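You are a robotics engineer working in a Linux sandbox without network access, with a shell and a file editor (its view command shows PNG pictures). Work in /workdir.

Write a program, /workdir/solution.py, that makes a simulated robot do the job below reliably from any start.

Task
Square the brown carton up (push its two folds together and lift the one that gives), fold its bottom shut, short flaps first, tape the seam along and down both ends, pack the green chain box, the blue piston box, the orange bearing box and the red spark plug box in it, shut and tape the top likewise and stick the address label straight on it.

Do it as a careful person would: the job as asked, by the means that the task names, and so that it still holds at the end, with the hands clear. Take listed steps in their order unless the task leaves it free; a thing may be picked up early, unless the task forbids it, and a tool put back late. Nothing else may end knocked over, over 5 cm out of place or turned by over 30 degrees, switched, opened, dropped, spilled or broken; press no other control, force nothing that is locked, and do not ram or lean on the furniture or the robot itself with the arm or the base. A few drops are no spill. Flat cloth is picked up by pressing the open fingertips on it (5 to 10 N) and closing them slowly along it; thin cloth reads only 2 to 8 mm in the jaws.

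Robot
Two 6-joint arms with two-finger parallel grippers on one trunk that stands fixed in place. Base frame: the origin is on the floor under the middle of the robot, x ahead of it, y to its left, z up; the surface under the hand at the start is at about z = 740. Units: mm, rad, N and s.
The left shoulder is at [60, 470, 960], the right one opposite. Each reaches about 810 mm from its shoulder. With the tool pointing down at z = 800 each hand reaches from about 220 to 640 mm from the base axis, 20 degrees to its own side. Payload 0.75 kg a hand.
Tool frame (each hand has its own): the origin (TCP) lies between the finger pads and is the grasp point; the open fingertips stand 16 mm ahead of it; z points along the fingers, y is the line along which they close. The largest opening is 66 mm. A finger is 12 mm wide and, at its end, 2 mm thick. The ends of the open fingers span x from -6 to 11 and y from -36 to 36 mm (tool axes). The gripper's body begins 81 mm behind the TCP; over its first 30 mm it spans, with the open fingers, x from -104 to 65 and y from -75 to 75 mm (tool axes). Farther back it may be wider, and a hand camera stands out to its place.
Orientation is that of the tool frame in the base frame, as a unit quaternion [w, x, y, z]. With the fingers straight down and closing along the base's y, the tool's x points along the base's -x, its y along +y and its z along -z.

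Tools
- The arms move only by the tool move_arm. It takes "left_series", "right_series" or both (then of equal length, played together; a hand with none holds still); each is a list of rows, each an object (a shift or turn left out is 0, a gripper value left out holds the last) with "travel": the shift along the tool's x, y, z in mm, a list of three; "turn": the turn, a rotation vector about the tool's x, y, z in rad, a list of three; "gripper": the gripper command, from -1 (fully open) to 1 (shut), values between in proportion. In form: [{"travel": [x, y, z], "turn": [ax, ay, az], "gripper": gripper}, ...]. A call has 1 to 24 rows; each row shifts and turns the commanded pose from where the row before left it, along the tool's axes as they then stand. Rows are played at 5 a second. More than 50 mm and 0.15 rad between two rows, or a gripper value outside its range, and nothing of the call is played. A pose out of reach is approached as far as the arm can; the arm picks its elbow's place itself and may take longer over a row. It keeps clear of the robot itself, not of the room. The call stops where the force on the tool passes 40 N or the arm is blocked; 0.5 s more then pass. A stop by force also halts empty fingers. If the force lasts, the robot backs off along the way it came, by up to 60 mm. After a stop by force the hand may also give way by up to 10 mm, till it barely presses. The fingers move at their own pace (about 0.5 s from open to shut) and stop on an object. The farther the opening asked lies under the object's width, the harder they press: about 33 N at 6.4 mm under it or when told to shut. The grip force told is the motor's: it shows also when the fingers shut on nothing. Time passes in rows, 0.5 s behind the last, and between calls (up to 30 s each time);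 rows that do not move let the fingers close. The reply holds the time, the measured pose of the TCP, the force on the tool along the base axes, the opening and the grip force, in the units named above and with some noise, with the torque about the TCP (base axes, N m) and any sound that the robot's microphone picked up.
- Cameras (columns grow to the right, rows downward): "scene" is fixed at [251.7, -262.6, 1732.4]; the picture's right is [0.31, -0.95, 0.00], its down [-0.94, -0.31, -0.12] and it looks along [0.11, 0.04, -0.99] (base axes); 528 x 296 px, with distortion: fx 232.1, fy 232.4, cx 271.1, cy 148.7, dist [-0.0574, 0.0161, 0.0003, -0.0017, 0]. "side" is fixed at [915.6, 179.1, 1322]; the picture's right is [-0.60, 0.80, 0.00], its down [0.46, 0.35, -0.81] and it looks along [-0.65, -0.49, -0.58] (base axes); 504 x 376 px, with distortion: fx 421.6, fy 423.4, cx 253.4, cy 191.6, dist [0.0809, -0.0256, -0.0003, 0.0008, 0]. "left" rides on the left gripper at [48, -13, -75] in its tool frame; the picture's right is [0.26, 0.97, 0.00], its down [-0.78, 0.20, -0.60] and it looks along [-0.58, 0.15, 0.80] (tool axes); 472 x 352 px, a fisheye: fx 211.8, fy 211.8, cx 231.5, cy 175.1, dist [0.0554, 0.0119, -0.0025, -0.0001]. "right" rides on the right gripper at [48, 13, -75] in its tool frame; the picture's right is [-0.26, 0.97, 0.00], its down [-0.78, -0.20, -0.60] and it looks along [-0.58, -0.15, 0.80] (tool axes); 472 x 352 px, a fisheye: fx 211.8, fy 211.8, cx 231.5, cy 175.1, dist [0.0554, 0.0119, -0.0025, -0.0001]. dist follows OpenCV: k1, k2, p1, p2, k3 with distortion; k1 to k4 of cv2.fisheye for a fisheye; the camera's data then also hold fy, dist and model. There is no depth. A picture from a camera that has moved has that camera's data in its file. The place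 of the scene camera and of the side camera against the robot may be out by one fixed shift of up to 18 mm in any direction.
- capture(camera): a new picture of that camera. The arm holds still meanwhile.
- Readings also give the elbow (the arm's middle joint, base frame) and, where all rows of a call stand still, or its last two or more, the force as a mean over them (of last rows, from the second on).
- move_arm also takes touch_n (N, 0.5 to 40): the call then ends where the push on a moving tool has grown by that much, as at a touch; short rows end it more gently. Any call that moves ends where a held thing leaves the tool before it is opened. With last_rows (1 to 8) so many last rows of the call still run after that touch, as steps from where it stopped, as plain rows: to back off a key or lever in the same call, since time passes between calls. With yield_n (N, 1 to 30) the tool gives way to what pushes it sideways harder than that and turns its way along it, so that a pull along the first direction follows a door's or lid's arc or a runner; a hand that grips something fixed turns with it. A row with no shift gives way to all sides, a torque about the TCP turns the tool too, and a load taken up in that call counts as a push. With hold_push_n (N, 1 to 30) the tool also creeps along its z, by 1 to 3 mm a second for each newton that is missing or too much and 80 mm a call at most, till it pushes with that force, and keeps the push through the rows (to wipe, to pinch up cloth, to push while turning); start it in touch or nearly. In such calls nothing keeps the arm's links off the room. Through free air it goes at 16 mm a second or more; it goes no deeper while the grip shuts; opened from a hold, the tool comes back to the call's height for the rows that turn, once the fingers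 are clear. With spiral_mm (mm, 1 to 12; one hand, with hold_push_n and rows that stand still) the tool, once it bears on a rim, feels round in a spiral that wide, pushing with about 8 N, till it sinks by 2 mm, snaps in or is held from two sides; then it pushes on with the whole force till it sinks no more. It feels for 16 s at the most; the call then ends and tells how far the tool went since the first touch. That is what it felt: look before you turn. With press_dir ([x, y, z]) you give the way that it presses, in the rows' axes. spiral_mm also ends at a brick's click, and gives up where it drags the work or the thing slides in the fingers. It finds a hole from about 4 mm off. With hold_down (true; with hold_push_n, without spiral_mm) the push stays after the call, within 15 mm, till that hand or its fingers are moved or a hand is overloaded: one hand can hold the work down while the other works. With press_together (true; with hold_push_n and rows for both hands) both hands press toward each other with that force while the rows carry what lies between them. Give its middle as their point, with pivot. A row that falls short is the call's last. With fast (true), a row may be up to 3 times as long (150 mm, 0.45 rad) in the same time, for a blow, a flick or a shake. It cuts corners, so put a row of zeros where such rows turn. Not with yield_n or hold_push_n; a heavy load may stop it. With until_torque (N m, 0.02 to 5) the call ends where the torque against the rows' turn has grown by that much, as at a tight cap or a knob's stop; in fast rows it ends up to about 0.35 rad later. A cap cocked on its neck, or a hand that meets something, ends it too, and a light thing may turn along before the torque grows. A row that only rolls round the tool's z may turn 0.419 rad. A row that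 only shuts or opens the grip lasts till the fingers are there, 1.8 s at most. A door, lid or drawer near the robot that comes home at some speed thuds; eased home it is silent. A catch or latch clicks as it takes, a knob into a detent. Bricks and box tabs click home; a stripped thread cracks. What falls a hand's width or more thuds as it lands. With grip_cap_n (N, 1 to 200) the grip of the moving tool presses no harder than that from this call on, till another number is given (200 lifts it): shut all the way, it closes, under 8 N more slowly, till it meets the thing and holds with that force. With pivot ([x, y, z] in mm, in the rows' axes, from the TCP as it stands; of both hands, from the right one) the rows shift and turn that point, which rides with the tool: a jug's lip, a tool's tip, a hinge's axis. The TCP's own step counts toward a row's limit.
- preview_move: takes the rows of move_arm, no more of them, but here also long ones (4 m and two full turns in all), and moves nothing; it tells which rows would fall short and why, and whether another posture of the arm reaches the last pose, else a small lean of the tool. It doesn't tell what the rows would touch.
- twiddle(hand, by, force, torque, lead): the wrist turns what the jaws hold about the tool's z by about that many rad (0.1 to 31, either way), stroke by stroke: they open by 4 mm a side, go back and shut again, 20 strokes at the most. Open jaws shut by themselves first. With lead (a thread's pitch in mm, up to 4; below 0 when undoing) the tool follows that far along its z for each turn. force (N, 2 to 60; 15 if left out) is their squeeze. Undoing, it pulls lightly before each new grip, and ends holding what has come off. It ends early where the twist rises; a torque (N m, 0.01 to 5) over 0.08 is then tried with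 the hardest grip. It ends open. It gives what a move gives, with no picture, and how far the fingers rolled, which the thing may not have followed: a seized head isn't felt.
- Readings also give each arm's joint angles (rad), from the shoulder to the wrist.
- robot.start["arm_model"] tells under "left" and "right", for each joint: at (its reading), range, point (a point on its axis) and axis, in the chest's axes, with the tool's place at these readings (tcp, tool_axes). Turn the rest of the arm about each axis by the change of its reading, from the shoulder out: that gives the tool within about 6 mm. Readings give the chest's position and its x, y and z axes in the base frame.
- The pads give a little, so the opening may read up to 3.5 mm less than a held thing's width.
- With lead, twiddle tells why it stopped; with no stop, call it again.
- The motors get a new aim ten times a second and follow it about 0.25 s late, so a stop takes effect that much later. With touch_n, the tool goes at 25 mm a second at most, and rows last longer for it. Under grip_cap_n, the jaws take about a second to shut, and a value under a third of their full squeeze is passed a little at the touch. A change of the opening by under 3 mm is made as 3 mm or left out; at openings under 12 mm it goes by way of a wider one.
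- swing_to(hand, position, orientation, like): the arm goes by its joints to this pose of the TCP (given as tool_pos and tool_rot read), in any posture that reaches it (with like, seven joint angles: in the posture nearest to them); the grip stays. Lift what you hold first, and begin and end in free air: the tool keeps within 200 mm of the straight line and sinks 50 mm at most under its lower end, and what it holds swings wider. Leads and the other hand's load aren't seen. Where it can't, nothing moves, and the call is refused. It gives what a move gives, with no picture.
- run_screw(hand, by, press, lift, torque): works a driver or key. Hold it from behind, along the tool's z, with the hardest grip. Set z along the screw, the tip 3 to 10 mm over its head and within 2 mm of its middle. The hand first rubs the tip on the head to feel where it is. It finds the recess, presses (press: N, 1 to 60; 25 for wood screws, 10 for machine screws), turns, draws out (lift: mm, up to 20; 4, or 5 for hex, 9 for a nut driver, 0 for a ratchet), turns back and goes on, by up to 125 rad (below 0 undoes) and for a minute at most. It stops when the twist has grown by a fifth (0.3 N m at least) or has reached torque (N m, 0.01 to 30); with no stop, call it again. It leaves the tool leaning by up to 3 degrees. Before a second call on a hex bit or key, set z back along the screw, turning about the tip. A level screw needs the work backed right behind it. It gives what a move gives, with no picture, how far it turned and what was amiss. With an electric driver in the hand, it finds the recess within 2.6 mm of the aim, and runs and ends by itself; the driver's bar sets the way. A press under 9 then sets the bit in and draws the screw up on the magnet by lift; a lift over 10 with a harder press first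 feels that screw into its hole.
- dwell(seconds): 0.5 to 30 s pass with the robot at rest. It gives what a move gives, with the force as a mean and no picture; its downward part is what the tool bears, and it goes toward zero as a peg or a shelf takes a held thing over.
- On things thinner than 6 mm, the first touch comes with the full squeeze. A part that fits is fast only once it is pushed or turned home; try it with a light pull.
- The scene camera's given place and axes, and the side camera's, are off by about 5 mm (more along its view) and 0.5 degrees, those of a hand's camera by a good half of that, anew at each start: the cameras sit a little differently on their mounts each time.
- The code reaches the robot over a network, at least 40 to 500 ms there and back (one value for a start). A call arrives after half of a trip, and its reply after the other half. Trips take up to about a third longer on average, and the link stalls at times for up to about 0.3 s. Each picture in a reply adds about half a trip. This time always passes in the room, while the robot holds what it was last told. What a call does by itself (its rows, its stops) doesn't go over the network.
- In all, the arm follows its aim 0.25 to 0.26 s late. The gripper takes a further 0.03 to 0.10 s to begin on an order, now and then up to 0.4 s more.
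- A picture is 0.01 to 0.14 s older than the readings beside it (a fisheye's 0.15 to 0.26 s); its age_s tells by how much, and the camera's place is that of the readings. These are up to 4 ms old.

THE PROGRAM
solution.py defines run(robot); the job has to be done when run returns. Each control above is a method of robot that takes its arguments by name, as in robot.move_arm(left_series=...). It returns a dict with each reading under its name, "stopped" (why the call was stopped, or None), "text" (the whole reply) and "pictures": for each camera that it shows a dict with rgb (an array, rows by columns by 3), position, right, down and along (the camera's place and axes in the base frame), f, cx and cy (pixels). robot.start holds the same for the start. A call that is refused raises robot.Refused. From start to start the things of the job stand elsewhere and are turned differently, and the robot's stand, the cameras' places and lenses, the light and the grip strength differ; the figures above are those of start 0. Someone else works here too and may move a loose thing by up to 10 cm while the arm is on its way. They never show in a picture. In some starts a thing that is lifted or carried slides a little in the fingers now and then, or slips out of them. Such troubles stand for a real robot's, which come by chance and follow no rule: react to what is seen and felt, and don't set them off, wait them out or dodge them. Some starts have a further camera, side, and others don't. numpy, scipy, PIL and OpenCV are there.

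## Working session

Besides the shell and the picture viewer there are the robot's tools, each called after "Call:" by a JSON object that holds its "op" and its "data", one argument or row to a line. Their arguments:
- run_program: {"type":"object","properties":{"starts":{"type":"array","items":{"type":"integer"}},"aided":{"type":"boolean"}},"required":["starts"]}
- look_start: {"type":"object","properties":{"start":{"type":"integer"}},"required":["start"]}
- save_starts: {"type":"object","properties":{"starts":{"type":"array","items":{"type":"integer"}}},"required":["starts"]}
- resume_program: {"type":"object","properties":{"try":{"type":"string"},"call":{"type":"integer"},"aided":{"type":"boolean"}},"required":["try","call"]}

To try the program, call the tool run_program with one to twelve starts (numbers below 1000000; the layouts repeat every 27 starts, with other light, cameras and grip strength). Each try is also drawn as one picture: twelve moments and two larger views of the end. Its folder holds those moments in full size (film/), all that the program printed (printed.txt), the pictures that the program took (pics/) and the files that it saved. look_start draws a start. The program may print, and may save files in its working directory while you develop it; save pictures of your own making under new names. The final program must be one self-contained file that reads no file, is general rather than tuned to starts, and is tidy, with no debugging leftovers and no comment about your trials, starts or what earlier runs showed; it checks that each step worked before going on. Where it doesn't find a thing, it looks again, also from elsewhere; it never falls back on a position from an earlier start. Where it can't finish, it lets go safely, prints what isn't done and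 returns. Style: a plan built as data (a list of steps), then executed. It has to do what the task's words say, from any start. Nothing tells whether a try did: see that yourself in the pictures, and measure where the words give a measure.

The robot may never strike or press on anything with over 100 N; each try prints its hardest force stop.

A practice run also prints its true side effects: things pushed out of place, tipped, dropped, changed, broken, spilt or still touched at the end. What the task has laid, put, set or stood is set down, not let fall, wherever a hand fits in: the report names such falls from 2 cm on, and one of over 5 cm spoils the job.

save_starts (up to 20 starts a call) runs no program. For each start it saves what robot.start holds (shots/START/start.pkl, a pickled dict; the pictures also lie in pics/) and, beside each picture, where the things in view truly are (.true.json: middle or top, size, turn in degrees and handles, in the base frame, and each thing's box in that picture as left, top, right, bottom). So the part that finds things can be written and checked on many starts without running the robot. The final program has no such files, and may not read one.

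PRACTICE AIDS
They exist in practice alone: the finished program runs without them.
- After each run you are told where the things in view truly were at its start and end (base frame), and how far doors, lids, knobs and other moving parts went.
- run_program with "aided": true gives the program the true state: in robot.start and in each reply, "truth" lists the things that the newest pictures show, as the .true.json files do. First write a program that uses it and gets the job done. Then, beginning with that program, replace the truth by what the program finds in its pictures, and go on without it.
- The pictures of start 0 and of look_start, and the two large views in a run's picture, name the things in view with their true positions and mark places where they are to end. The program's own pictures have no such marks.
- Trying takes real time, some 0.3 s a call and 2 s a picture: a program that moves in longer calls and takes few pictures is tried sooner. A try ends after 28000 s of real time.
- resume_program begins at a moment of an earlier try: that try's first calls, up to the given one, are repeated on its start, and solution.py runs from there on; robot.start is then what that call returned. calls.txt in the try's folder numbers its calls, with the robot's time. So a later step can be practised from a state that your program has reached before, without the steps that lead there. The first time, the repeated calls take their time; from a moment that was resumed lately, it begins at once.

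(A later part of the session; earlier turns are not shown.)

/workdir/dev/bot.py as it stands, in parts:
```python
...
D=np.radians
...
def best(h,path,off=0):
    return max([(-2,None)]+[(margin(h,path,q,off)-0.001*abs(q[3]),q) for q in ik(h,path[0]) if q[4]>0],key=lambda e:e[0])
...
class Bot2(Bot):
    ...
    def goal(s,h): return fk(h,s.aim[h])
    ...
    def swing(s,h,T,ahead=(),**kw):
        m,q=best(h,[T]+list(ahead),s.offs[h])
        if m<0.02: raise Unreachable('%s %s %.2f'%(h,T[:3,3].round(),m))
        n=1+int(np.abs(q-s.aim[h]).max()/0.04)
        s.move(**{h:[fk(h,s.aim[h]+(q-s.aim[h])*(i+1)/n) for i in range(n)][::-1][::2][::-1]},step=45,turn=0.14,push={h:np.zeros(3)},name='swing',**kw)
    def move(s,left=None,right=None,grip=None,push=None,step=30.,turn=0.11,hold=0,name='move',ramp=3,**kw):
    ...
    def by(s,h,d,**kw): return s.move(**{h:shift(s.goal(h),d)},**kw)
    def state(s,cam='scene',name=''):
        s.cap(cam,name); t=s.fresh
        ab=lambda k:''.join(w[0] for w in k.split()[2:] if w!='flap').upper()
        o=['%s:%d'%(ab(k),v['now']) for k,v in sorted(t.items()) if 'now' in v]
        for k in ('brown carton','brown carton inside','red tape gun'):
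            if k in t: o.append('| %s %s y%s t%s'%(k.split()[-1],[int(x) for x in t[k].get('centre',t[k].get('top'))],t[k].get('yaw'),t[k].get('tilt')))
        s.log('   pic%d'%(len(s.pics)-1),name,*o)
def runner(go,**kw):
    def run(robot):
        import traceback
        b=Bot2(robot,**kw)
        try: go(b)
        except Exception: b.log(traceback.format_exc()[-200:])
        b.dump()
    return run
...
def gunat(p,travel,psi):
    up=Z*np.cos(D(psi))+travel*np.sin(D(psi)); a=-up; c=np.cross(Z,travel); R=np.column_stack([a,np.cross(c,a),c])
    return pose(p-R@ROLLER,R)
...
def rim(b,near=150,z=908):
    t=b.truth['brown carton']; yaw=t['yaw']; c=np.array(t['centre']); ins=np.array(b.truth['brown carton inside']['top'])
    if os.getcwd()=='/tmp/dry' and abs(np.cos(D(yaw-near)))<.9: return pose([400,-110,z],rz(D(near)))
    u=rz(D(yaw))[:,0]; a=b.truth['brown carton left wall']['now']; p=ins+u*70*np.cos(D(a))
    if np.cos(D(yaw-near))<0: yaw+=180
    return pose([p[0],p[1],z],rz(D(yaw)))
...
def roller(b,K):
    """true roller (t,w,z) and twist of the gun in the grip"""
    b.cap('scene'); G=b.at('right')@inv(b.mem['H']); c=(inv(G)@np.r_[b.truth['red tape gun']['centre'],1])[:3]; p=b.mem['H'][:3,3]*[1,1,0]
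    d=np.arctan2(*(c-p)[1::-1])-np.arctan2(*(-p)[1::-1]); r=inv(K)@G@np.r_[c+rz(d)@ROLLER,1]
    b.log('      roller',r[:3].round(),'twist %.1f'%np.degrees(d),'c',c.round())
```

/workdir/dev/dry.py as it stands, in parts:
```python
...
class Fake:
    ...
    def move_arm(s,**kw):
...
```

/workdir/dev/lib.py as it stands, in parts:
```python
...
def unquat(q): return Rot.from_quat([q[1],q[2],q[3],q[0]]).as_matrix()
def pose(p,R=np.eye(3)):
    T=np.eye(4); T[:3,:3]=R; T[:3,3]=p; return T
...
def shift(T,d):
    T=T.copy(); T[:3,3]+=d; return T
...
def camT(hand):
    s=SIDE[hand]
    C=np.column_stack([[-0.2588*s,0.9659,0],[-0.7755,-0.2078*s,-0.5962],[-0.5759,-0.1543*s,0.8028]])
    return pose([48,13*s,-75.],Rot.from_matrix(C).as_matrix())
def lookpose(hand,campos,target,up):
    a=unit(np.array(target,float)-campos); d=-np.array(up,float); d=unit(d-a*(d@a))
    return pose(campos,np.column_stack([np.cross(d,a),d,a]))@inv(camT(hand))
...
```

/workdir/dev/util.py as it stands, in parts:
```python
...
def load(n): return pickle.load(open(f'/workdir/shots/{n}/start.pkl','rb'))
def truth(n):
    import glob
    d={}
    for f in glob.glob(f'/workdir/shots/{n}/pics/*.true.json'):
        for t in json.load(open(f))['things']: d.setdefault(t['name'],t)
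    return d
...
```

View /workdir/v/a.png

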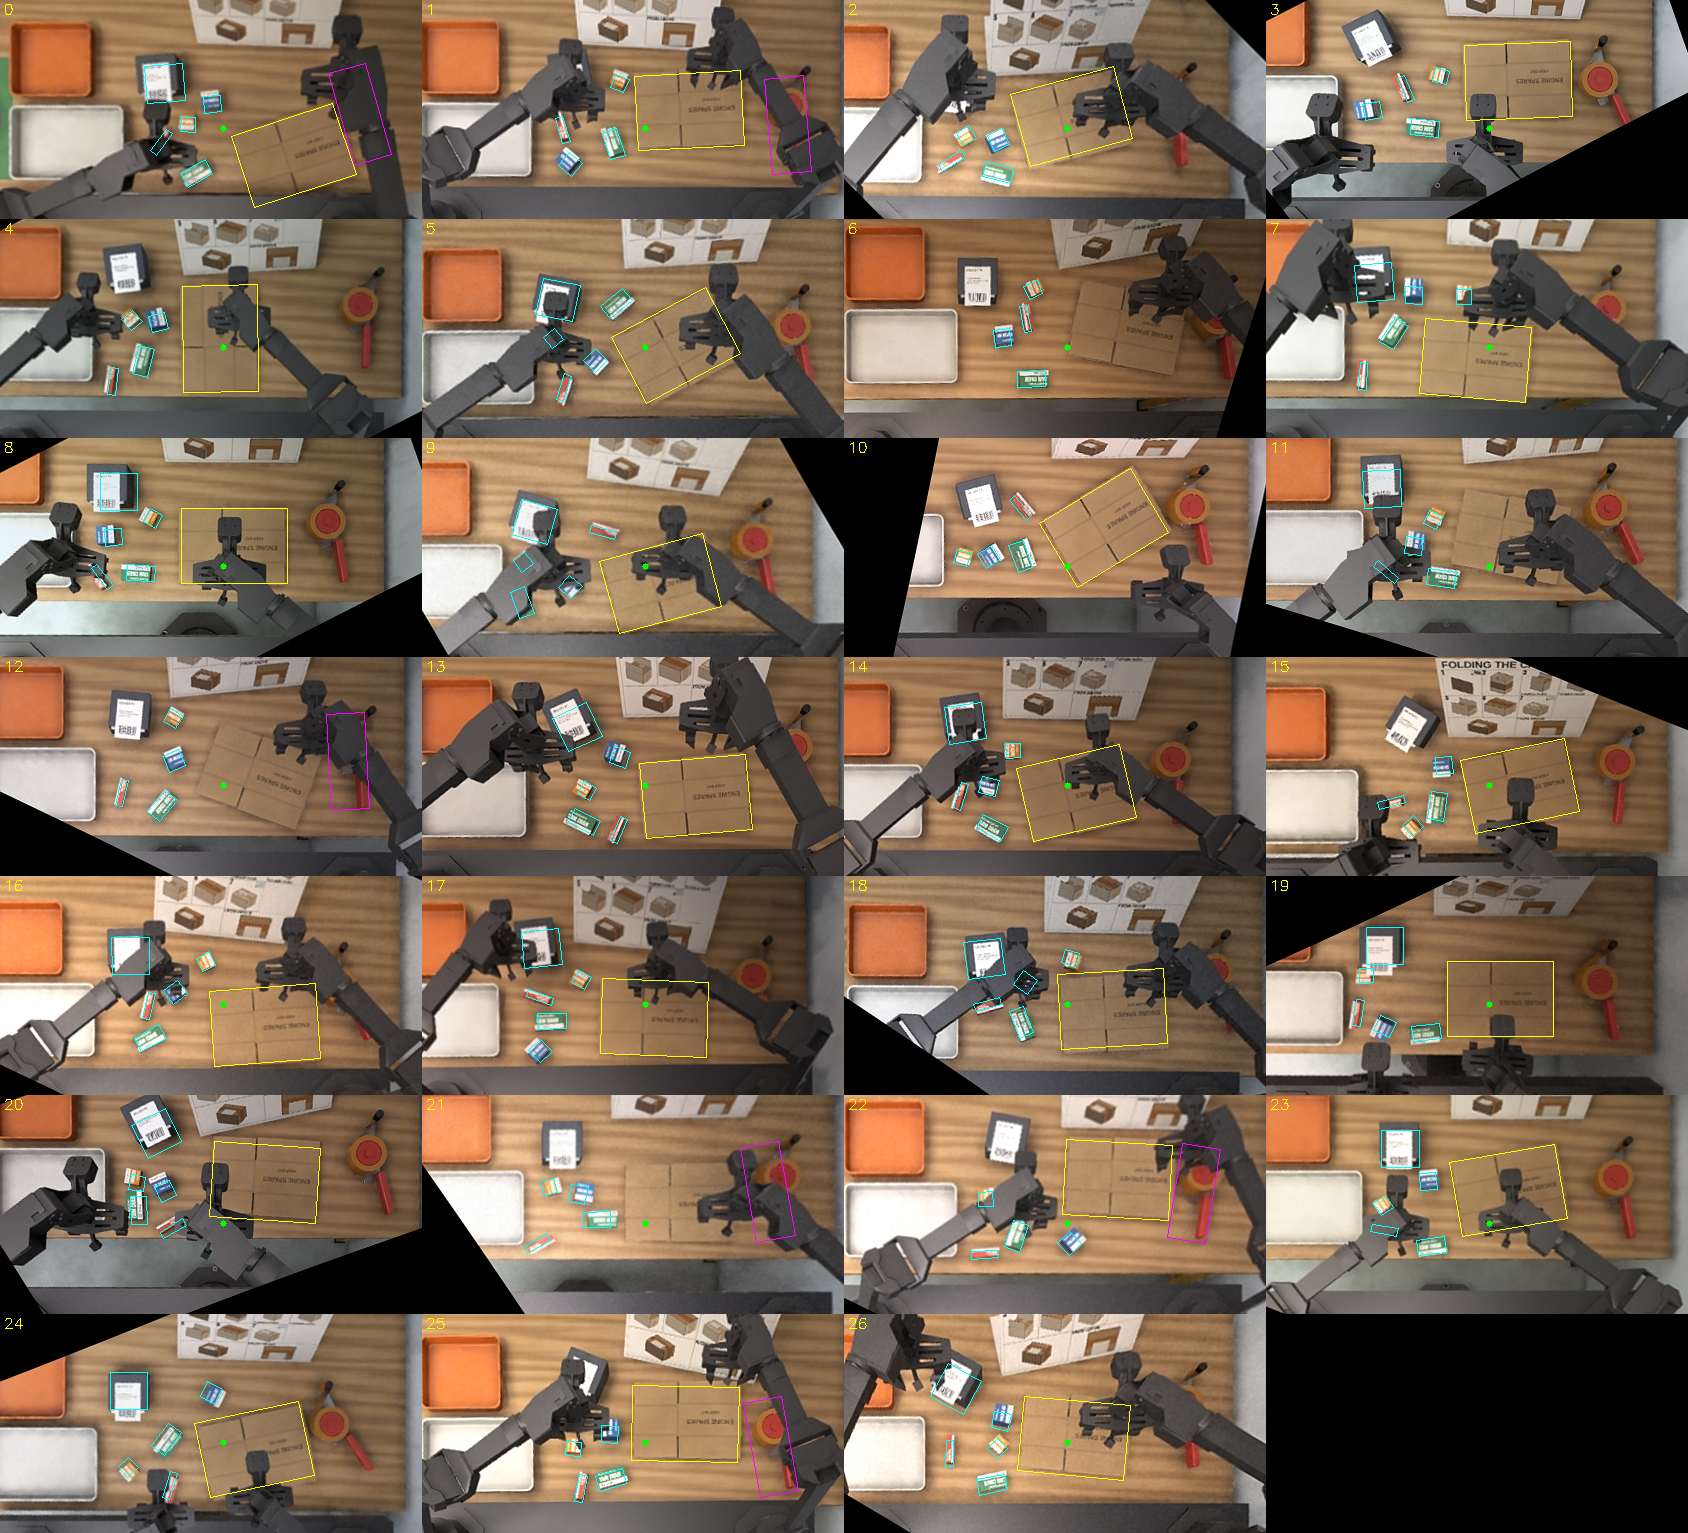

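```bash
cd /workdir; grep -A5 "'red tape gun'" runs/037_start19/log.txt | head -8 | cut -c1-250; head -26 runs/041_start19/log.txt | cut -c1-150
cat > solution.py <<'E'
import sys; sys.path.insert(0,'/workdir/dev')
from bot import *
def go(b):
    b.state(); K=rim(b); t=K[:3,0]; w=K[:3,1]; H=b.mem['H']; c=K[:3,3]
    T=lambda s,h,psi:gunat(K[:3,3]+t*s+Z*h-w*8,t,psi)@H
    def st(s,h,p,ft,fz,**k): b.move(right=T(s,h,p),push={'right':t*ft+Z*fz},step=8,hold=1); roller(b,K); b.cap('right')
    st(70,18,25,0,-5); st(90,18,50,0,-5); st(104,18,70,0,-5); st(120,24,76,0,-3); st(122,24,76,0,0); st(114,20,76,-6,0); st(114,12,76,-9,0); st(114,0,76,-9,0); st(114,-14,76,-9,0); st(114,-28,76,-9,0)
    b.cap('side')
    st(114,-28,55,-4,0); st(116,-35,35,-4,0); st(130,-40,25,0,0); st(170,-30,25,0,0)
    b.move(right=T(180,60,20),step=15,hold=1)
    b.move(left=shift(b.goal('left'),Z*50-w*30),push={'left':Z*0},step=15); b.by('left',Y*150+Z*40)
    b.move(right=shift(T(0,120,10),w*150))
    p=c+t*230+Z*90-w*60
    P=max((best('left',[P],b.offs['left'])[0],i,P) for i,P in enumerate(lookpose('left',p,c+t*100-Z*30,rz(D(a))[:,0]) for a in range(0,360,30)))[2]
    b.swing('left',P,hold=2); b.cap('left')
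run=runner(go,start=19,resume=('039_start19',157))
E
python3 dev/dry.py 3
```

```text
{'name': 'red tape gun', 'centre': [424.0, -460.0, 994.0], 'size': [307.0, 125.0, 58.0], 'yaw': 8.0, 'tilt': 57, 'foot_top_z': [849.0, 1139.0], 'handles': [[377.0, -484.0, 1073.0]]}
[[ 5.500e-01  1.000e-02  8.400e-01 -6.536e+01]
 [ 2.000e-02 -1.000e+00 -0.000e+00 -2.031e+01]
 [ 8.400e-01  2.000e-02 -5.500e-01 -3.720e+00]
 [ 0.000e+00  0.000e+00  0.000e+00  1.000e+00]]
#134 272s/140 swing R tip [ 486 -345 1070] e[ 0  0 -1] F[-6 -3 -7] w21.9
--
['brown carton', 'green chain box', 'brown carton inside', 'blue piston box', 'orange bearing box', 'red spark plug box', 'address label', 'brown carton left bottom flap', 'brown carton left wall', 'brown carton front bottom flap', 'brown carton back
   pic0  BB:90 BT:0 BW:90 FB:90 LB:90 LW:89 RB:90 RW:89 | carton [346, -173, 861] y-39.0 t90 | inside [392, -117, 906] y-39.0 tNone | gun [395, -120, 
#159 329s/154 move R tip [ 312  -25 1118] e[ 3 -2  4] F[ -1 -11  -4] w21.9 heard: rip
      roller [77. -4. 16.] twist -4.2 c [ 4. -4.  7.]
#161 334s/168 move R tip [ 235   37 1070] e[ 0  0 -3] F[  1 -16  -6] w22.2 heard: rip
      roller [92. -0. 12.] twist -0.6 c [ 1. -0.  7.]
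#163 338s/179 move R tip [ 185   75 1017] e[-5  1 -3] F[  3 -20  -5] w21.9
      roller [117.  -2.   3.] twist -3.0 c [ 2. -3.  5.]
#165 340s/187 move R tip [171  88 986] e[ 0  0 -6] F[  5 -24  -4] w21.9
      roller [122.  -4.  -6.] twist -3.4 c [ 3. -3.  3.]
#167 343s/194 move R tip [176  85 967] e[  1   0 -11] F[-7 27 -7] w22.5
      roller [119.  -5. -31.] twist -5.7 c [ 4. -6.  3.]
#169 345s/201 move R tip [181  83 962] e[  7  -2 -11] F[-8 12 -4] w22.8 heard: snap, rip
      roller [118.  -4. -41.] twist -7.6 c [ 3. -9.  4.]
#171 347s/208 move R tip [183  83 951] e[ 8 -3 -1] F[-6 -1  0] w22.8
      roller [116.  -6. -52.] twist -7.7 c [ 3. -9.  4.]
#173 350s/216 move R tip [183  83 931] e[ 9 -2 -2] F[-5 -4  0] w22.8
      roller [116.  -7. -72.] twist -7.4 c [ 3. -8.  4.]
#175 354s/228 move R tip [221  55 994] e[14 -4 -5] F[-1 21 -5] w22.8
      roller [121.  -5. -70.] twist -8.7 c [  4. -10.   5.]
#177 357s/238 move R tip [ 257   25 1038] e[ 9 -1 -1] F[-1 18 -2] w22.8
      roller [133.  -7. -60.] twist -8.4 c [ 6. -9.  5.]
#179 360s/245 move R tip [ 264   13 1040] e[-2  2 -1] F[ 2 17 -1] w22.8
      roller [157.  -3. -66.] twist -8.7 c [  6. -10.   5.]
#181 363s/253 move R tip [ 245   28 1042] e[-1  1  0] F[ -1 -15  -8] w22.8
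      roller [180.  -3. -65.] twist -8.4 c [ 7. -9.  5.]
#183 366s/262 move R tip [ 248   22 1151] e[-4 -1  1] F[ -3 -12 -11] w22.8 heard: snap
#206 49s/0 swing L tip [272  -5 948] e[-2 -2 15] F[0 0 0] w0.0 
#207 51s/0 swing L tip [272  -5 948] e[-2 -2 15] F[0 0 0] w0.0 
```

Call:
{"op": "resume_program", "data": {
  "try": "039_start19",
  "call": 157,
  "aided": true
}}

```text
start 19: the program ran to its end; ended at 396 s after 51 calls; force stops 0; side effects: tape gun is still touched; picture: runs/047_start19/film.png
truly, at the start (base frame, mm): brown carton middle [405.0, -80.0, 742.0], turned -90.0 degrees; green chain box middle [299.0, 87.0, 751.0], turned -84.0 degrees; brown carton inside top [360.0, -80.0, 813.0], turned -90.0 degrees; blue piston box middle [319.0, 219.0, 761.0], turned 156.0 degrees; orange bearing box middle [482.0, 279.0, 750.0], turned -90.0 degrees; red spark plug box middle [361.0, 304.0, 752.0], turned 171.0 degrees; address label middle [550.0, 220.0, 815.0], turned -90.0 degrees; brown carton left bottom flap middle [323.0, -50.0, 748.0], turned to 0.0 degrees (shut 90.0, open 0.0); brown carton front bottom flap middle [319.0, -80.0, 742.0], turned to 0.0 degrees (shut 90.0, open 0.0); brown carton left wall middle [405.0, -50.0, 748.0], turned to 2.0 degrees (shut 90.0, open 0.0); brown carton back bottom flap middle [319.0, -220.0, 751.0], turned to 0.0 degrees (shut 90.0, open 0.0); brown carton left top flap middle [487.0, -50.0, 748.0], turned to 0.0 degrees (shut 90.0, open 0.0); brown carton back wall middle [405.0, -220.0, 751.0], turned to 178.0 degrees (shut 90.0, open 0.0); brown carton front top flap middle [491.0, -80.0, 742.0], turned to 0.0 degrees (shut 90.0, open 0.0); brown carton back top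 flap middle [491.0, -220.0, 751.0], turned to 0.0 degrees (shut 90.0, open 0.0); label feeder middle [576.0, 220.0, 777.0], turned -90.0 degrees
truly, at the end (base frame, mm): brown carton middle [346.0, -173.0, 861.0], turned -39.0 degrees; green chain box middle [299.0, 87.0, 751.0], turned -84.0 degrees; brown carton inside top [391.0, -118.0, 906.0], turned -39.0 degrees; blue piston box middle [319.0, 219.0, 761.0], turned 156.0 degrees; orange bearing box middle [482.0, 279.0, 750.0], turned -90.0 degrees; red spark plug box middle [361.0, 304.0, 752.0], turned 171.0 degrees; address label middle [550.0, 220.0, 815.0], turned -90.0 degrees; red tape gun middle [298.0, -255.0, 1166.0], turned -88.0 degrees; brown carton left wall middle [312.0, -53.0, 861.0], turned to 89.6 degrees (shut 90.0, open 0.0); brown carton left bottom flap middle [340.0, -76.0, 908.0], turned to 90.0 degrees (shut 90.0, open 0.0); brown carton back bottom flap middle [415.0, -90.0, 912.0], turned to 90.3 degrees (shut 90.0, open 0.0); brown carton left top flap middle [312.0, -53.0, 779.0], turned to -0.4 degrees (shut 90.0, open 0.0); brown carton front bottom flap middle [369.0, -146.0, 912.0], turned to 90.2 degrees (shut 90.0, open 0.0); brown carton back wall middle [437.0, -62.0, 861.0], turned to 90.4 degrees (shut 90.0, open 0.0); brown carton right bottom flap middle [443.0, -159.0, 908.0], turned to 90.0 degrees (shut 90.0, open 0.0); brown carton back top flap middle [437.0, -62.0, 775.0], turned to -0.1 degrees (shut 90.0, open 0.0)
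truly, parts that move: brown carton left bottom flap turns from 90 (shut) to 0 (open) degrees: 0 at the start, 0 to 90.3 on the way, 90 at the end; brown carton front bottom flap turns from 90 (shut) to 0 (open) degrees: 0 at the start, 0 to 90.3 on the way, 90.2 at the end; brown carton left wall turns from 90 (shut) to 0 (open) degrees: 2 at the start, 2 to 89.7 on the way, 89.6 at the end; brown carton back bottom flap turns from 90 (shut) to 0 (open) degrees: 0 at the start, 0 to 90.4 on the way, 90.3 at the end; brown carton left top flap turns from 90 (shut) to 0 (open) degrees: 0 at the start, -0.4 to 0 on the way, -0.4 at the end; brown carton back wall turns from 90 (shut) to 0 (open) degrees: 178 at the start, 90.3 to 178 on the way, 90.4 at the end; brown carton front top flap turns from 90 (shut) to 0 (open) degrees: 0 at the start, 0 to 0 on the way, 0 at the end; brown carton back top flap turns from 90 (shut) to 0 (open) degrees: 0 at the start, -2.4 to 0.4 on the way, -0.1 at the end
```

```bash
cd /workdir; dev/s 50 "cam=['left','right','side'],cols=4,s=0.8,sel=[2,6,8,12,14,16,21,30]" | cut -c1-130
```

```text
/workdir/runs/047_start19
   pic0  BB:90 BT:0 BW:90 FB:90 LB:90 LW:89 RB:90 RW:89 | carton [346, -173, 861] y-39.0 t90 | inside [392, -117, 906] y-39.0 tNon
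#159 329s/22 move R tip [ 312  -25 1118] e[ 3 -2  4] F[ -1 -11  -4] w21.9 heard: rip
      roller [77. -4. 16.] twist -4.2 c [ 4. -4.  7.]
#162 334s/38 move R tip [ 235   36 1071] e[ 0  0 -2] F[  1 -15  -6] w22.2 heard: rip
      roller [93. -1. 11.] twist -1.4 c [ 2. -1.  6.]
#165 339s/54 move R tip [ 188   73 1016] e[-3  1 -4] F[  2 -21  -3] w21.9
      roller [113.  -1.   6.] twist -2.0 c [-1. -3.  5.]
#168 342s/67 move R tip [ 171   88 1004] e[ 0  0 -4] F[  4 -25  -6] w21.9
      roller [125.  -3.   5.] twist -3.5 c [ 2. -4.  4.]
#171 345s/76 move R tip [ 171   89 1008] e[1 0 0] F[  4 -25  -5] w21.9
      roller [127.  -5.   9.] twist -4.0 c [ 2. -4.  3.]
#174 348s/87 move R tip [ 186   81 1003] e[10 -2 -1] F[-7 26 -3] w21.9 heard: rip
      roller [ 94. -11.  10.] twist -3.0 c [15.  0. -2.]
#177 351s/97 move R tip [209  73 996] e[ 33 -10   0] F[ 0 -1  0] w21.9 heard: rip
      roller [83. -6.  9.] twist -2.4 c [ 2. -2.  4.]
#180 354s/107 move R tip [209  74 990] e[33 -9  5] F[-2 -3  4] w22.2
      roller [82. -6.  9.] twist -0.6 c [ 1. -1.  4.]
#183 357s/118 move R tip [209  73 979] e[ 33 -10   8] F[-1  7  5] w22.8
      roller [77. -7.  7.] twist 1.7 c [0. 2. 3.]
#186 360s/127 move R tip [210  74 971] e[34 -9 14] F[-1  5  9] w23.7
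      roller [74. -8.  9.] twist 3.9 c [-0.  5.  5.]
#190 365s/143 move R tip [ 224   55 1034] e[17 -5 18] F[-2 17  7] w24.6
      roller [ 78. -12.  11.] twist 5.1 c [-0.  7.  5.]
#193 369s/157 move R tip [ 265   21 1078] e[17 -5 29] F[-1 11 13] w26.7 heard: rip
      roller [ 63. -17.  14.] twist 8.0 c [-1. 10.  7.]
#196 373s/168 move R tip [ 277   10 1089] e[14 -5 32] F[ 2  8 14] w30.9
      roller [ 61. -18.  16.] twist 13.0 c [-5. 15.  9.]
#199 376s/179 move R tip [ 229   43 1071] e[-2  3  5] F[-1  0 -1] w23.1 heard: snap
      roller [220.  13. -36.] twist -12.8 c [  5. -15.  26.]
#202 380s/191 move R tip [ 236   34 1161] e[ 0 -1  1] F[ -3 -19 -16] w22.8
#203 382s/196 move L tip [467 -75 961] e[ 3  1 -3] F[ 1 -1 -5] w0.0
#204 384s/201 move L tip [ 466   76 1002] e[ 2  2 -2] F[13 -9  1] w0.0
#205 388s/207 move R tip [ 306 -218 1225] e[-1 -2  1] F[4 6 1] w22.5
#206 394s/221 swing L tip [273  -4 932] e[ 0 -1  0] F[ 8 -8 -3] w0.0
#207 395s/224 swing L tip [273  -4 932] e[ 0 -1  0] F[ 8 -8 -3] w0.0
02:46:14
```

View /workdir/v/a.png

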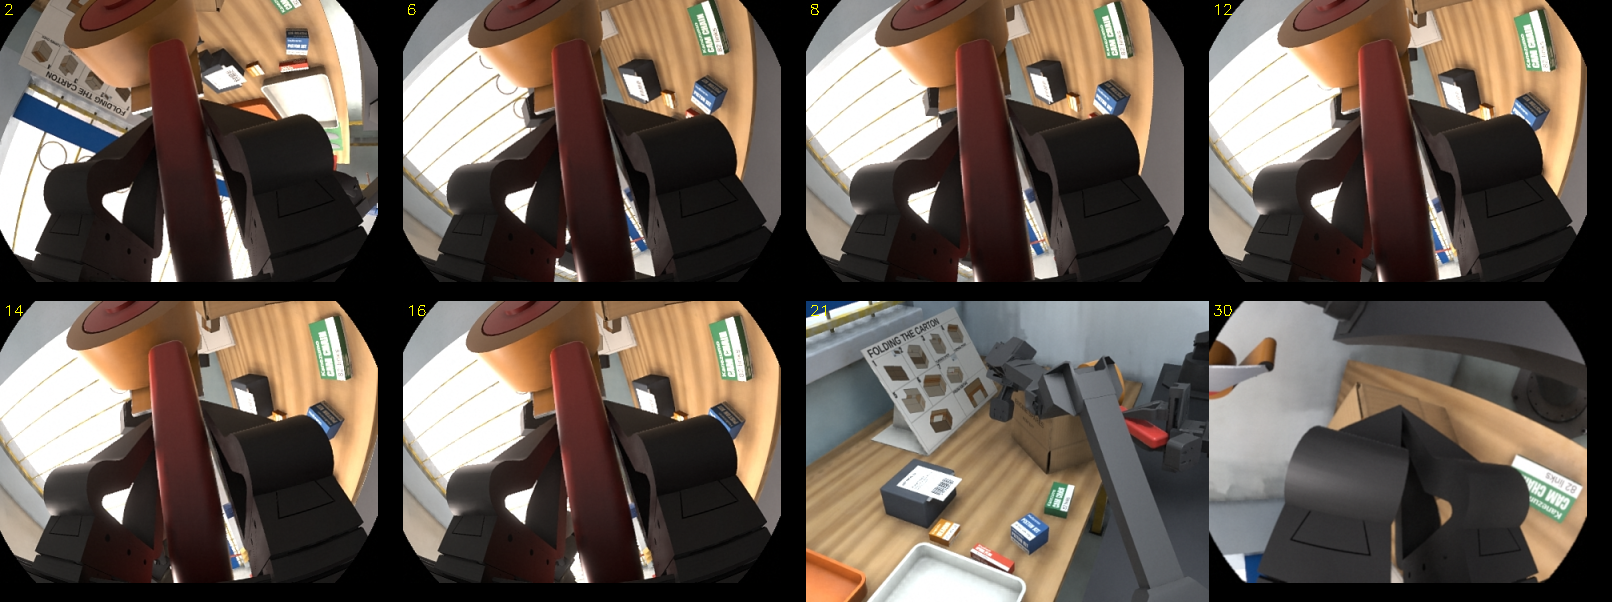

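```bash
cd /workdir
cd dev; python3 -c "
from util import *; from lib import *
np.set_printoptions(suppress=True,precision=0,linewidth=200)
A=np.array([np.r_[load(n)['left_tool_pos'],load(n)['right_tool_pos']] for n in range(27)]); print(A.min(0),A.max(0))
print(min(np.linalg.norm(a[:3]-a[3:]) for a in A))
s=load(3); print(s.keys()); print(s['pictures']['left'].keys())
for n in (0,3,7):
  s=load(n); T=pose(s['left_tool_pos'],unquat(s['left_tool_rot'])); print((inv(T)@Cam(s['pictures']['left']).T-camT('left'))[:3]*[1000,1000,1000,10],s['pictures']['left']['f'],s['pictures']['left']['cx'])
"; grep -h -i "stopped\|commanded\|reach" ../runs/0[234]*/log.txt | cut -c60-330 | sort | uniq | head -12; cat ../runs/045_start19/calls.txt | tail -2 | cut -c1-300
```

```text
[ 275.  -20.  970.  311. -391.  969.] [ 412.  715. 1077.  460.  -59. 1070.]
227.84439865838266
dict_keys(['stopped', 'text', 'clock', 'left_tool_pos', 'left_tool_rot', 'left_wrist_force', 'left_ft_torque', 'left_grip_width', 'left_finger_force', 'left_joint angles', 'left_elbow', 'right_tool_pos', 'right_tool_rot', 'right_wrist_force', 'right_ft_torque', 'right_grip_width', 'right_finger_force', 'right_joint angles', 'right_elbow', 'chest position', 'chest axes', 'pictures', 'arm_model'])
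dict_keys(['position', 'right', 'down', 'along', 'f', 'cx', 'cy', 'fy', 'dist', 'model', 'age_s', 'rgb'])
[[-3. -1.  0.  6.]
 [ 1. -1. -3. -0.]
 [ 1.  1.  1.  6.]] 211.8 231.5
[[-2. -0. -1.  4.]
 [ 0.  0. -3. -1.]
 [ 2.  0.  0.  6.]] 211.8 231.5
[[-4.  0. -2. -1.]
 [ 1. -2. -3.  3.]
 [ 2. -1. -1.  6.]] 211.8 231.5

 -10   3] w59.7 R tip [ 390 -191  936] e[  9 -26 -13] F[-1  0 -2] w60.6 stopped in row 4 (left hand): the arm was blocked (hand on something outside); the commanded pose is now the measured one
 2] w0.0 R tip [ 346 -180  853] e[-3  0 -2] F[-15 -15   0] w60.0 stopped in row 5 (left hand): the arm was blocked; the commanded pose is now the measured one
)
-1  0] w22.8 stopped in row 7 (left hand): the force on the tool passed its limit at 40 N (the readings are from after the stop); the commanded pose is now the mea
-2] w22.8 right hand out of reach, approached as far as the arm can: row 11 (row 11: joint 6 at its end (1 is at the shoulder); short by 15.0 mm and 0.105 rad)
-4 -6] w0.0 R tip [ 420 -219  840] e[ 57 -27  40] F[-1 -2 -2] w59.1 stopped in row 6 (right hand): the arm was blocked (hand on something outside); the commanded pose is now the measured one
11 -4 -3] w21.9 right hand out of reach, approached as far as the arm can: row 3 (row 3: joint 6 at its end (1 is at the shoulder); short by 11.0 mm and 0.087 rad)
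66.0 the right wrist leant on something, up to 17 N stopped in row 5 (right hand): the force on the tool passed its limit at 40 N (the readings are from after the stop) (hand on the other arm); the comm
untimeError('stopped')
201 417.0 s capture
202 419.6 s move_arm
```

```bash
mkdir -p /workdir/dev/src; cd /workdir/dev/src; cat > 1_geometry.py <<'E'
"""Makes up a flat carton, packs four boxes in it, tapes it shut and labels it.

Units are mm and N. Angles are in degrees, except joint angles, which are in rad.
A pose is a 4 x 4 matrix in the base frame; a solid is a (pose, half sizes) pair.
"""
from collections import namedtuple
from dataclasses import dataclass, field, replace
from itertools import combinations, product

import cv2
import numpy as np
from scipy.optimize import least_squares
from scipy.spatial.transform import Rotation

X, Y, Z = np.eye(3)
NONE = np.zeros(3)
TABLE = 740.0


class Trouble(Exception):
    """Something did not turn out as intended."""


# ---------------------------------------------------------------- geometry

def sin(a):
    return np.sin(np.radians(a))


def cos(a):
    return np.cos(np.radians(a))


def wrap(a, period=360):
    return (a + period / 2) % period - period / 2


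def norm(v):
    return np.linalg.norm(v, axis=-1)


def unit(v):
    v = np.asarray(v, float)
    return v / (norm(v)[..., None] + 1e-12)


def cross(a, b):
    return np.array([a[1] * b[2] - a[2] * b[1], a[2] * b[0] - a[0] * b[2], a[0] * b[1] - a[1] * b[0]])


def heading(a):
    return np.array([cos(a), sin(a), 0.0])


def bearing(v):
    return np.degrees(np.arctan2(v[1], v[0]))


def rx(a):
    c, s = cos(a), sin(a)
    return np.array([[1, 0, 0], [0, c, -s], [0, s, c]])


def ry(a):
    c, s = cos(a), sin(a)
    return np.array([[c, 0, s], [0, 1, 0], [-s, 0, c]])


def rz(a):
    c, s = cos(a), sin(a)
    return np.array([[c, -s, 0], [s, c, 0], [0, 0, 1]])


def rotvec(R):
    return Rotation.from_matrix(R).as_rotvec()


def pose(p=NONE, R=np.eye(3)):
    T = np.eye(4)
    T[:3, :3], T[:3, 3] = R, p
    return T


def nudge(v):
    """The pose of a small shift and a rotation vector."""
    return pose(v[:3], Rotation.from_rotvec(v[3:]).as_matrix())


def inverse(T):
    return pose(-T[:3, :3].T @ T[:3, 3], T[:3, :3].T)


def apply(T, points):
    return np.asarray(points, float) @ T[:3, :3].T + T[:3, 3]


def shift(T, d):
    return pose(T[:3, 3] + d, T[:3, :3])


def about(point, R):
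    return pose(point, R) @ pose(-np.asarray(point, float))


def between(A, B, k):
    turn = Rotation.from_rotvec(rotvec(A[:3, :3].T @ B[:3, :3]) * k).as_matrix()
    return pose(A[:3, 3] * (1 - k) + B[:3, 3] * k, A[:3, :3] @ turn)


def apart(A, B):
    """How far two poses lie apart, in mm and in rad."""
    return norm(A[:3, 3] - B[:3, 3]), np.arccos(np.clip((np.sum(A[:3, :3] * B[:3, :3]) - 1) / 2, -1, 1))


def axes(z, x=None, y=None):
    """The orientation with this z axis, and its x or y axis as near as can be to the one given."""
    z = unit(z)
    x = np.asarray(cross(y, z) if x is None else x, float)
    x = unit(x - z * (x @ z))
    return np.column_stack([x, cross(z, x), z])


def leaning(toward, tilt):
    """Where the fingers point when the hand leans from the vertical toward a level direction."""
    return -toward * sin(tilt) - Z * cos(tilt)


def tip(point, z, x=None, y=None):
    """The tool pose that has the fingertips at a point."""
    R = axes(z, x, y)
    return pose(np.asarray(point, float) - 16 * R[:, 2], R)


def solid(T, low, high):
    low, high = np.array(low, float), np.array(high, float)
    return T @ pose((low + high) / 2), np.abs(high - low) / 2


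def gaps(balls, solids):
    """The least distance from each ball (x, y, z, radius) to any of the solids."""
    least = np.full(balls.shape[:-1], 999.0)
    for T, half in solids:
        out = np.abs((balls[..., :3] - T[:3, 3]) @ T[:3, :3]) - half
        least = np.minimum(least, norm(np.maximum(out, 0)) + np.minimum(out.max(-1), 0))
    return least - balls[..., 3]


def moved(T, balls):
    return np.column_stack([apply(T, balls[:, :3]), balls[:, 3]])


def filling(solids, step=30):
    """Balls that roughly fill the solids."""
    balls = []
    for T, half in solids:
        r = min(max(half.min(), 6), step)
        lines = [np.linspace(r - h, h - r, 2 + int(2 * (h - r) / step)) if h > r + 1 else [0] for h in half]
        balls += [(*apply(T, p), r) for p in product(*lines)]
    return np.array(balls)


E
cat > 2_arm.py <<'E'
# ---------------------------------------------------------------- the arms

LOW = np.array([-3.054, -1.815, 0.035, -3.054, 0.10, -3.054])
HIGH = np.array([3.054, 1.2217, 3.1067, 3.054, 2.199, 3.054])
FLANGE = np.array([[0, 0, 1.0], [0, 1, 0], [-1, 0, 0]])
UPPER_ARM, FOREARM, HAND = np.array([60, 0, 300.0]), 300.0, 200.0
STICKING = np.array([5.0, 11.5, 10.0, 4.0, 2.5, 5.0]) / 1000  # rad by which a moving joint trails
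GIVE = np.array([13.0, 4.0, 3.7, 12.0, 4.5, 12.0]) / 1e6  # rad per N mm
OPEN = 66.0

# The hand as balls in the tool frame; a finger's y is counted from its pad.
FINGER = np.array([(x, r, z, r) for z, r, xs in ((12, 3, (-1, 6)), (0, 4, (-3, 9)), (-16, 6, (-4, 12)),
                                                 (-38, 9, (-5, 16)), (-60, 12, (-6, 20))) for x in xs], float)
PALM = np.array([(x, y, -93, 13) for x in (-17, 17) for y in (-62, -31, 0, 31, 62)]
                + [(46, 0, -82, 19), (-82, 0, -110, 24), (-50, 0, -120, 24),
                   (0, 0, -130, 38), (0, 0, -165, 36), (0, 0, -200, 36)], float)
TIPS = 2 * len(FINGER)

Aim = namedtuple("Aim", "pose push", defaults=[NONE])
Load = namedtuple("Load", "balls weight centre nose", defaults=[np.zeros((0, 4)), 0.0, NONE, NONE])


class Arm:
    """One arm's kinematics and state. Joint angles are true ones: the reading plus the zero error."""

    def __init__(self, name, start):
        self.name = name
        self.side = 1 if name == "right" else -1
        self.shoulder = np.array([60, -470 * self.side, 960.0])
        self.zero = np.zeros(6)
        self.load = Load()
        self.read(start)
        self.opening = self.width
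        self.mount = inverse(self.told) @ camera_pose(start["pictures"][name])
        self.restart()

    def read(self, reply):
        w, *v = reply[self.name + "_tool_rot"]
        self.told = pose(reply[self.name + "_tool_pos"], Rotation.from_quat([*v, w]).as_matrix())
        self.reading = np.delete(np.array(reply[self.name + "_joint angles"], float), 2)
        self.width = reply[self.name + "_grip_width"]

    def restart(self):
        """Takes the measured pose as the commanded one, as the robot does after a stop."""
        self.command, self.order, self.aim = self.told, self.reading, self.reading + self.zero
        self.sense, self.push = np.zeros(6), NONE

    @property
    def goal(self):
        return self.forward(self.aim)

    @property
    def at(self):
        return self.forward(self.reading + self.zero)

    @property
    def miss(self):
        """By how much the tool is off its goal."""
        return self.at[:3, 3] - self.goal[:3, 3]

    def chain(self, q):
        """The tool's pose, and a point on and the direction of each joint's axis."""
        s, a = self.side, np.degrees(q)
        waist = rz(s * a[0])
        elbow = self.shoulder + waist @ ry(a[1]) @ UPPER_ARM
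        forearm = waist @ ry(a[1] + a[2] - 90)
        wrist = elbow + FOREARM * forearm[:, 0]
        rolled = forearm @ rx(s * a[3])
        hand = rolled @ ry(a[4]) @ rx(s * a[5])
        points = [self.shoulder, self.shoulder, elbow, wrist, wrist, wrist]
        directions = [s * Z, waist[:, 1], waist[:, 1], s * forearm[:, 0], rolled[:, 1], s * hand[:, 0]]
        return pose(wrist + HAND * hand[:, 0], hand @ FLANGE), points, directions

    def forward(self, q):
        return self.chain(q)[0]

    def solve(self, T):
        """The joint angles for a tool pose, elbow up and wrist bent down; None if there are none."""
        w = T[:3, 3] - HAND * T[:3, 2] - self.shoulder
        d, upper, s = norm(w), norm(UPPER_ARM), self.side
        if not 120 < d < upper + FOREARM - 2:
            return None
        waist, rise = np.arctan2(w[1], w[0]), np.arcsin(w[2] / d)
        up = rise + np.arccos((upper ** 2 + d * d - FOREARM ** 2) / (2 * upper * d))
        fore = rise - np.arccos((FOREARM ** 2 + d * d - upper ** 2) / (2 * FOREARM * d))
        lift = np.arctan2(UPPER_ARM[2], UPPER_ARM[0]) - up
        M = (rz(np.degrees(waist)) @ ry(-np.degrees(fore))).T @ T[:3, :3] @ FLANGE.T
        q = np.array([s * waist, lift, np.pi / 2 - lift - fore, s * np.arctan2(M[1, 0], -M[2, 0]),
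                      np.arccos(np.clip(M[0, 0], -1, 1)), s * np.arctan2(M[0, 1], M[0, 2])])
        return q if self.slack(q) > 0 else None

    def slack(self, q):
        """How far the joints are from their ends, in rad."""
        return min((q - self.zero - LOW).min(), (HIGH - q + self.zero).min())

    def order_for(self, q, sense, push):
        """What the soft joints must be told so that they rest at q, sag, friction and push allowed for."""
        r = q - self.zero
        T, points, directions = self.chain(r)
        R, load = T[:3, :3], self.load
        upper, fore, hand = points[2] - points[1], points[3] - points[2], 100 * R[:, 2] - 12 * R[:, 0]
        weights = [NONE, 44 * upper + 44 * fore + 33 * hand, 30 * (fore + hand), 70 * hand, 56 * hand, 60 * hand]
        force = push + load.weight * Z
        torque = cross(R @ load.nose, push) + cross(R @ load.centre, load.weight * Z)
        sag = [cross(a, w)[2] / 1e6 for a, w in zip(directions, weights)]
        strain = [a @ (cross(T[:3, 3] - p, force) + torque) for p, a in zip(points, directions)]
        return r + sag + STICKING * sense + GIVE * strain

    def balls(self, q, opening=None, load=None):
        """The arm as balls: the fingers first, then the rest of the hand, the links and the load."""
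        T, points, _ = self.chain(q)
        finger = FINGER + [0, (self.opening if opening is None else opening) / 2, 0, 0]
        links = [(*(a + (b - a) * k), 30) for a, b, ks in ((points[3], points[2], np.linspace(0.15, 1, 6)),
                                                           (points[2], points[1], (0.2, 0.4, 0.6))) for k in ks]
        hand = np.vstack([finger, finger * [1, -1, 1, 1], PALM])
        return np.vstack([moved(T, hand), links, moved(T, (load or self.load).balls)])


def clearance(a, b):
    """The least distance between two sets of balls."""
    return (norm(a[:, None, :3] - b[None, :, :3]) - a[:, None, 3] - b[None, :, 3]).min()


def as_aims(way):
    way = way if isinstance(way, list) else [way]
    return [a if isinstance(a, Aim) else Aim(a) for a in way]


def subdivide(ways, step, turn):
    """Cuts the arms' ways, which are of equal length, into equally many short steps."""
    fine = {arm: way[:1] for arm, way in ways.items()}
    for i in range(1, len(next(iter(ways.values())))):
        legs = {arm: way[i - 1:i + 1] for arm, way in ways.items()}
        rows = max(max(*np.divide(apart(a.pose, b.pose), (step, turn)), norm(a.push - b.push) / 4, 1)
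                   for a, b in legs.values())
        rows = int(np.ceil(rows - 1e-6))
        for arm, (a, b) in legs.items():
            fine[arm] += [Aim(between(a.pose, b.pose, k), a.push + (b.push - a.push) * k)
                          for k in np.arange(1, rows + 1) / rows]
    return fine


class Rig:
    """Moves the two arms and takes pictures."""

    def __init__(self, robot):
        self.robot = robot
        self.left, self.right = self.arms = Arm("left", robot.start), Arm("right", robot.start)
        self.sounds = []

    def other(self, arm):
        return self.left if arm is self.right else self.right

    def take(self, reply):
        for arm in self.arms:
            arm.read(reply)
        for line in reply["text"].splitlines():
            if "heard:" in line:
                self.sounds += line.split("heard:")[1].replace(",", " ").split()
        return reply

    def play(self, paths, grips=None, settle=1):
        """Takes the arms through lists of (joint angles, push); grips are openings in mm."""
        grips, tracks = grips or {}, {}
        length = max([len(path) for path in paths.values()], default=0) + settle
        for arm in (a for a in self.arms if a in paths or a in grips):
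            path = paths.get(arm) or [(arm.aim, arm.push)]
            q, sense = arm.aim, arm.sense
            tracks[arm] = [(q, sense, arm.push, arm.order, arm.command)]
            for following, push in path + path[-1:] * (length - len(path)):
                q, sense = following, np.clip(sense + (following - q) / 0.002, -1, 1)
                order = arm.order_for(q, sense, push)
                tracks[arm].append((q, sense, push, order, arm.forward(order)))
            arm.opening = grips.get(arm, arm.opening)
        i = 0
        while i < length:
            if any(np.greater(apart(t[i][4], t[i + 1][4]), (48, 0.145)).any() for t in tracks.values()):
                for arm, track in tracks.items():
                    middle = [(a + b) / 2 for a, b in zip(track[i][:4], track[i + 1][:4])]
                    track.insert(i + 1, (*middle, arm.forward(middle[3])))
                length += 1
            else:
                i += 1
        for first in range(0, length, 24):
            self.send({arm: track[first:first + 25] for arm, track in tracks.items()}, grips)

    def send(self, tracks, grips):
        series = {}
        for arm, track in tracks.items():
            grip = {"gripper": float(1 - 2 * grips[arm] / OPEN)} if arm in grips else {}
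            steps = [inverse(a[4]) @ b[4] for a, b in zip(track, track[1:])]
            series[arm.name + "_series"] = [
                {"travel": d[:3, 3].tolist(), "turn": rotvec(d[:3, :3]).tolist(), **grip} for d in steps]
        reply = self.take(self.robot.move_arm(**series))
        for arm, track in tracks.items():
            arm.aim, arm.sense, arm.push, arm.order, arm.command = track[-1]
        if reply["stopped"] or "out of reach" in reply["text"]:
            for arm in tracks:
                arm.restart()
            raise Trouble("a move ended early (%s)" % (reply["stopped"] or "out of reach"))

    def move(self, ways, grips=None, step=12, turn=0.11, settle=1):
        """Takes the tools along straight lines through poses, or through aims that also push."""
        ways = {arm: [Aim(arm.goal, arm.push)] + as_aims(way) for arm, way in ways.items()}
        paths = {arm: [(arm.solve(a.pose), a.push) for a in way[1:]]
                 for arm, way in subdivide(ways, step, turn).items()}
        for arm, path in paths.items():
            qs = [arm.aim] + [q for q, _ in path]
            if any(q is None for q in qs) or np.abs(np.diff(qs, axis=0)).max() > 1:
                raise Trouble("the %s arm cannot follow its way" % arm.name)
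        self.play(paths, grips, settle)

    def grip(self, grips):
        self.play({}, grips, settle=2)

    def look(self, camera):
        """A new picture, from an arm or from a fixed camera given by name."""
        arm = camera if isinstance(camera, Arm) else None
        name = arm.name if arm else camera
        return View(self.robot.capture(camera=name)["pictures"][name], arm)


E
cat > 3_view.py <<'E'
# ---------------------------------------------------------------- pictures

def camera_pose(picture):
    R = np.column_stack([picture["right"], picture["down"], picture["along"]])
    return pose(picture["position"], Rotation.from_matrix(R).as_matrix())


class View:
    def __init__(self, picture, arm=None):
        self.picture=picture
E
cd ..; cat > harness.py <<'E'


# ================= development harness =================
import pickle, time, traceback, os
class Spy:
    def __init__(s, robot):
        s.robot=robot; s.start=robot.start; s.Refused=robot.Refused; s.n=0; s.pics=[]; s.truth={}; s.fresh={}; s.clock=robot.start.get('clock',0)
        s.f=open('log.txt','w'); s.t0=time.time(); s.rig=None; s.rec=[]; s.see(robot.start); s.last=robot.start
    def see(s,r):
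        t=r.get('truth')
        if t:
            t=t['things'] if isinstance(t,dict) else t
            s.fresh={x['name']:x for x in t}; s.truth.update(s.fresh)
    def log(s,*a): print(*[np.round(x,1) if isinstance(x,(np.ndarray,float)) else x for x in a],file=s.f,flush=True)
    def capture(s,camera):
        r=s.robot.capture(camera=camera); s.n+=1; s.see(r)
        s.pics.append(dict(cam=camera,name='#%d'%s.n,pic=r['pictures'][camera],q={a.name:a.reading.copy() for a in s.rig.arms},w={a.name:a.width for a in s.rig.arms},truth=dict(s.fresh),n=s.n))
        return r
    def __getattr__(s,k):
        def call(**kw):
            r=getattr(s.robot,k)(**kw); s.n+=1; s.clock=r.get('clock',s.clock); s.last=r; return r
        return call
    def report(s,arms):
        r=s.last; extra=[l for l in r['text'].split('\n') if not any(k in l for k in ['_tool_','_wrist_force','_ft_torque','_grip_width','_finger_force','_joint angles','_elbow','chest ','clock','joints allow','_mean force','stops so far'])]
        o=['%s %s e%s%s w%.1f'%(a.name[0].upper(),apply(a.at,16*Z).round().astype(int),a.miss.round().astype(int),' p%s'%a.push.round().astype(int) if a.push.any() else '',a.width) for a in arms]
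        s.rec+=[(a.name,a.order.copy(),a.reading.copy(),a.sense.copy(),a.push.copy(),a.aim-a.zero,s.n) for a in arms]
        s.log('#%d %.0fs'%(s.n,s.clock),*o,*[e[:160] for e in extra])
    def dump(s,**kw): pickle.dump(dict(pics=s.pics,rec=s.rec,**kw),open('dump.pkl','wb'))
_send=Rig.send
def _spied(self,tracks,grips):
    try: _send(self,tracks,grips)
    finally: self.robot.report(list(tracks))
Rig.send=_spied
E
cat > survey_test.py <<'E'
def gaze(arm,eye,target,up):
    a=unit(np.subtract(target,eye)); d=unit(a*(heading(up)@a)-heading(up))
    return pose(eye,np.column_stack([cross(d,a),d,a]))@inverse(arm.mount)
SURVEY=[(((330,330,1060),(440,200),-150),((330,-420,1070),(440,-380),150)),
        (((420,200,1030),(440,130),180),((300,-230,1040),(430,-190),170)),
        (((280,150,1000),(430,90),-60),((470,-360,1010),(420,-230),-150)),
        (((300,20,1020),(430,-110),-40),((260,-440,980),(440,-330),20)),
        (((440,60,1000),(420,-60),120),((330,-330,1000),(430,-170),60)),
        (((300,330,990),(430,150),0),((330,-70,1010),(430,60),50)),
        (((400,380,1050),(430,250),-100),((430,-110,1030),(420,-20),-120))]
def run(robot):
    spy=Spy(robot); rig=spy.rig=Rig(spy)
    try:
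        for pair in SURVEY:
            Q={a:a.solve(gaze(a,np.array(e,float),(*t,TABLE),u)) for a,(e,t,u) in zip(rig.arms,pair)}
            n=2+int(max(np.abs(q-a.aim).max() for a,q in Q.items())/0.13)
            rig.play({a:[(a.aim+(q-a.aim)*k,NONE) for k in np.arange(1,n+1)/n] for a,q in Q.items()},settle=2)
            for a in rig.arms: rig.look(a)
            if pair is SURVEY[0] or pair is SURVEY[3]: rig.look('scene')
    except Exception: spy.log(traceback.format_exc())
    spy.dump(start=robot.start)
E
cat src/*.py harness.py survey_test.py > ../solution.py; cd ..; python3 -c "
import sys; sys.path.insert(0,'dev')
from solution import *; import util
np.set_printoptions(suppress=True,precision=2,linewidth=200)
st=util.load(0); A=Arm('left',st),Arm('right',st); Qs=[]
for pair in SURVEY:
    Q=[]
    for a,(e,t,u) in zip(A,pair):
        T=gaze(a,np.array(e,float),(*t,TABLE),u); q=a.solve(T); print(a.name,T[:3,3].round(),T[:3,2],q); Q.append(q)
    Qs.append(Q)
for P,Q in zip(Qs,Qs[1:]):
    B=[[a.balls(p+(q-p)*k) for a,p,q in zip(A,P,Q)] for k in np.linspace(0,1,15)]
    print(min(clearance(*b) for b in B),min((x[:,2]-x[:,3]).min() for b in B for x in b),max((x[:,0]+x[:,3]).max() for b in B for x in b),max(np.abs(p-q).max() for p,q in zip(P,Q)))
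"
```

```text
left [354. 296. 980.] [-0.26 -0.6  -0.75] [0.15 0.06 1.94 0.7  1.4  0.06]
right [ 355. -407.  985.] [-0.24  0.41 -0.88] [-0.06 -0.    1.91  0.41  1.53  0.07]
left [422. 179. 943.] [-0.54 -0.2  -0.82] [0.49 0.69 1.04 0.46 1.82 0.18]
right [ 332. -217.  957.] [-0.22  0.24 -0.95] [0.58 0.12 1.8  0.34 1.29 0.36]
left [325. 129. 925.] [ 0.59 -0.67 -0.45] [ 0.95  0.05  2.45 -2.95  0.47 -0.8 ]
right [ 451. -323.  931.] [-0.66  0.06 -0.75] [ 0.25  0.74  1.04  0.25  2.04 -0.63]
left [337. -17. 947.] [ 0.7  -0.62 -0.35] [ 1.21  0.37  1.93 -2.16  0.56 -0.92]
right [ 314. -410.  915.] [ 0.9   0.37 -0.22] None
left [432.  26. 917.] [-0.38  0.12 -0.91] None
right [ 360. -283.  930.] [ 0.48  0.82 -0.3 ] [0.11 0.03 2.64 2.03 1.02 0.15]
left [338. 282. 924.] [ 0.86 -0.3  -0.41] [ 0.88 -0.15  2.76 -2.35  0.72  0.03]
right [361. -31. 936.] [ 0.59  0.72 -0.38] [ 1.01  0.29  2.1  -2.86  0.45 -0.44]
left [407. 342. 969.] [-0.06 -0.85 -0.52] [-0.12  0.19  1.99  1.01  1.4   0.51]
right [424. -86. 944.] [-0.34 -0.25 -0.91] None
305.7038678720313 916.3812459458405 572.300661461875 0.9034311139685949
305.7038678720313 880.3044429287053 618.7406808879341 3.403630607932707Traceback (most recent call last):
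  File "<string>", line 12, in <module>
    B=[[a.balls(p+(q-p)*k) for a,p,q in zip(A,P,Q)] for k in np.linspace(0,1,15)]
                   ~^~
TypeError: unsupported operand type(s) for -: 'NoneType' and 'float'
```

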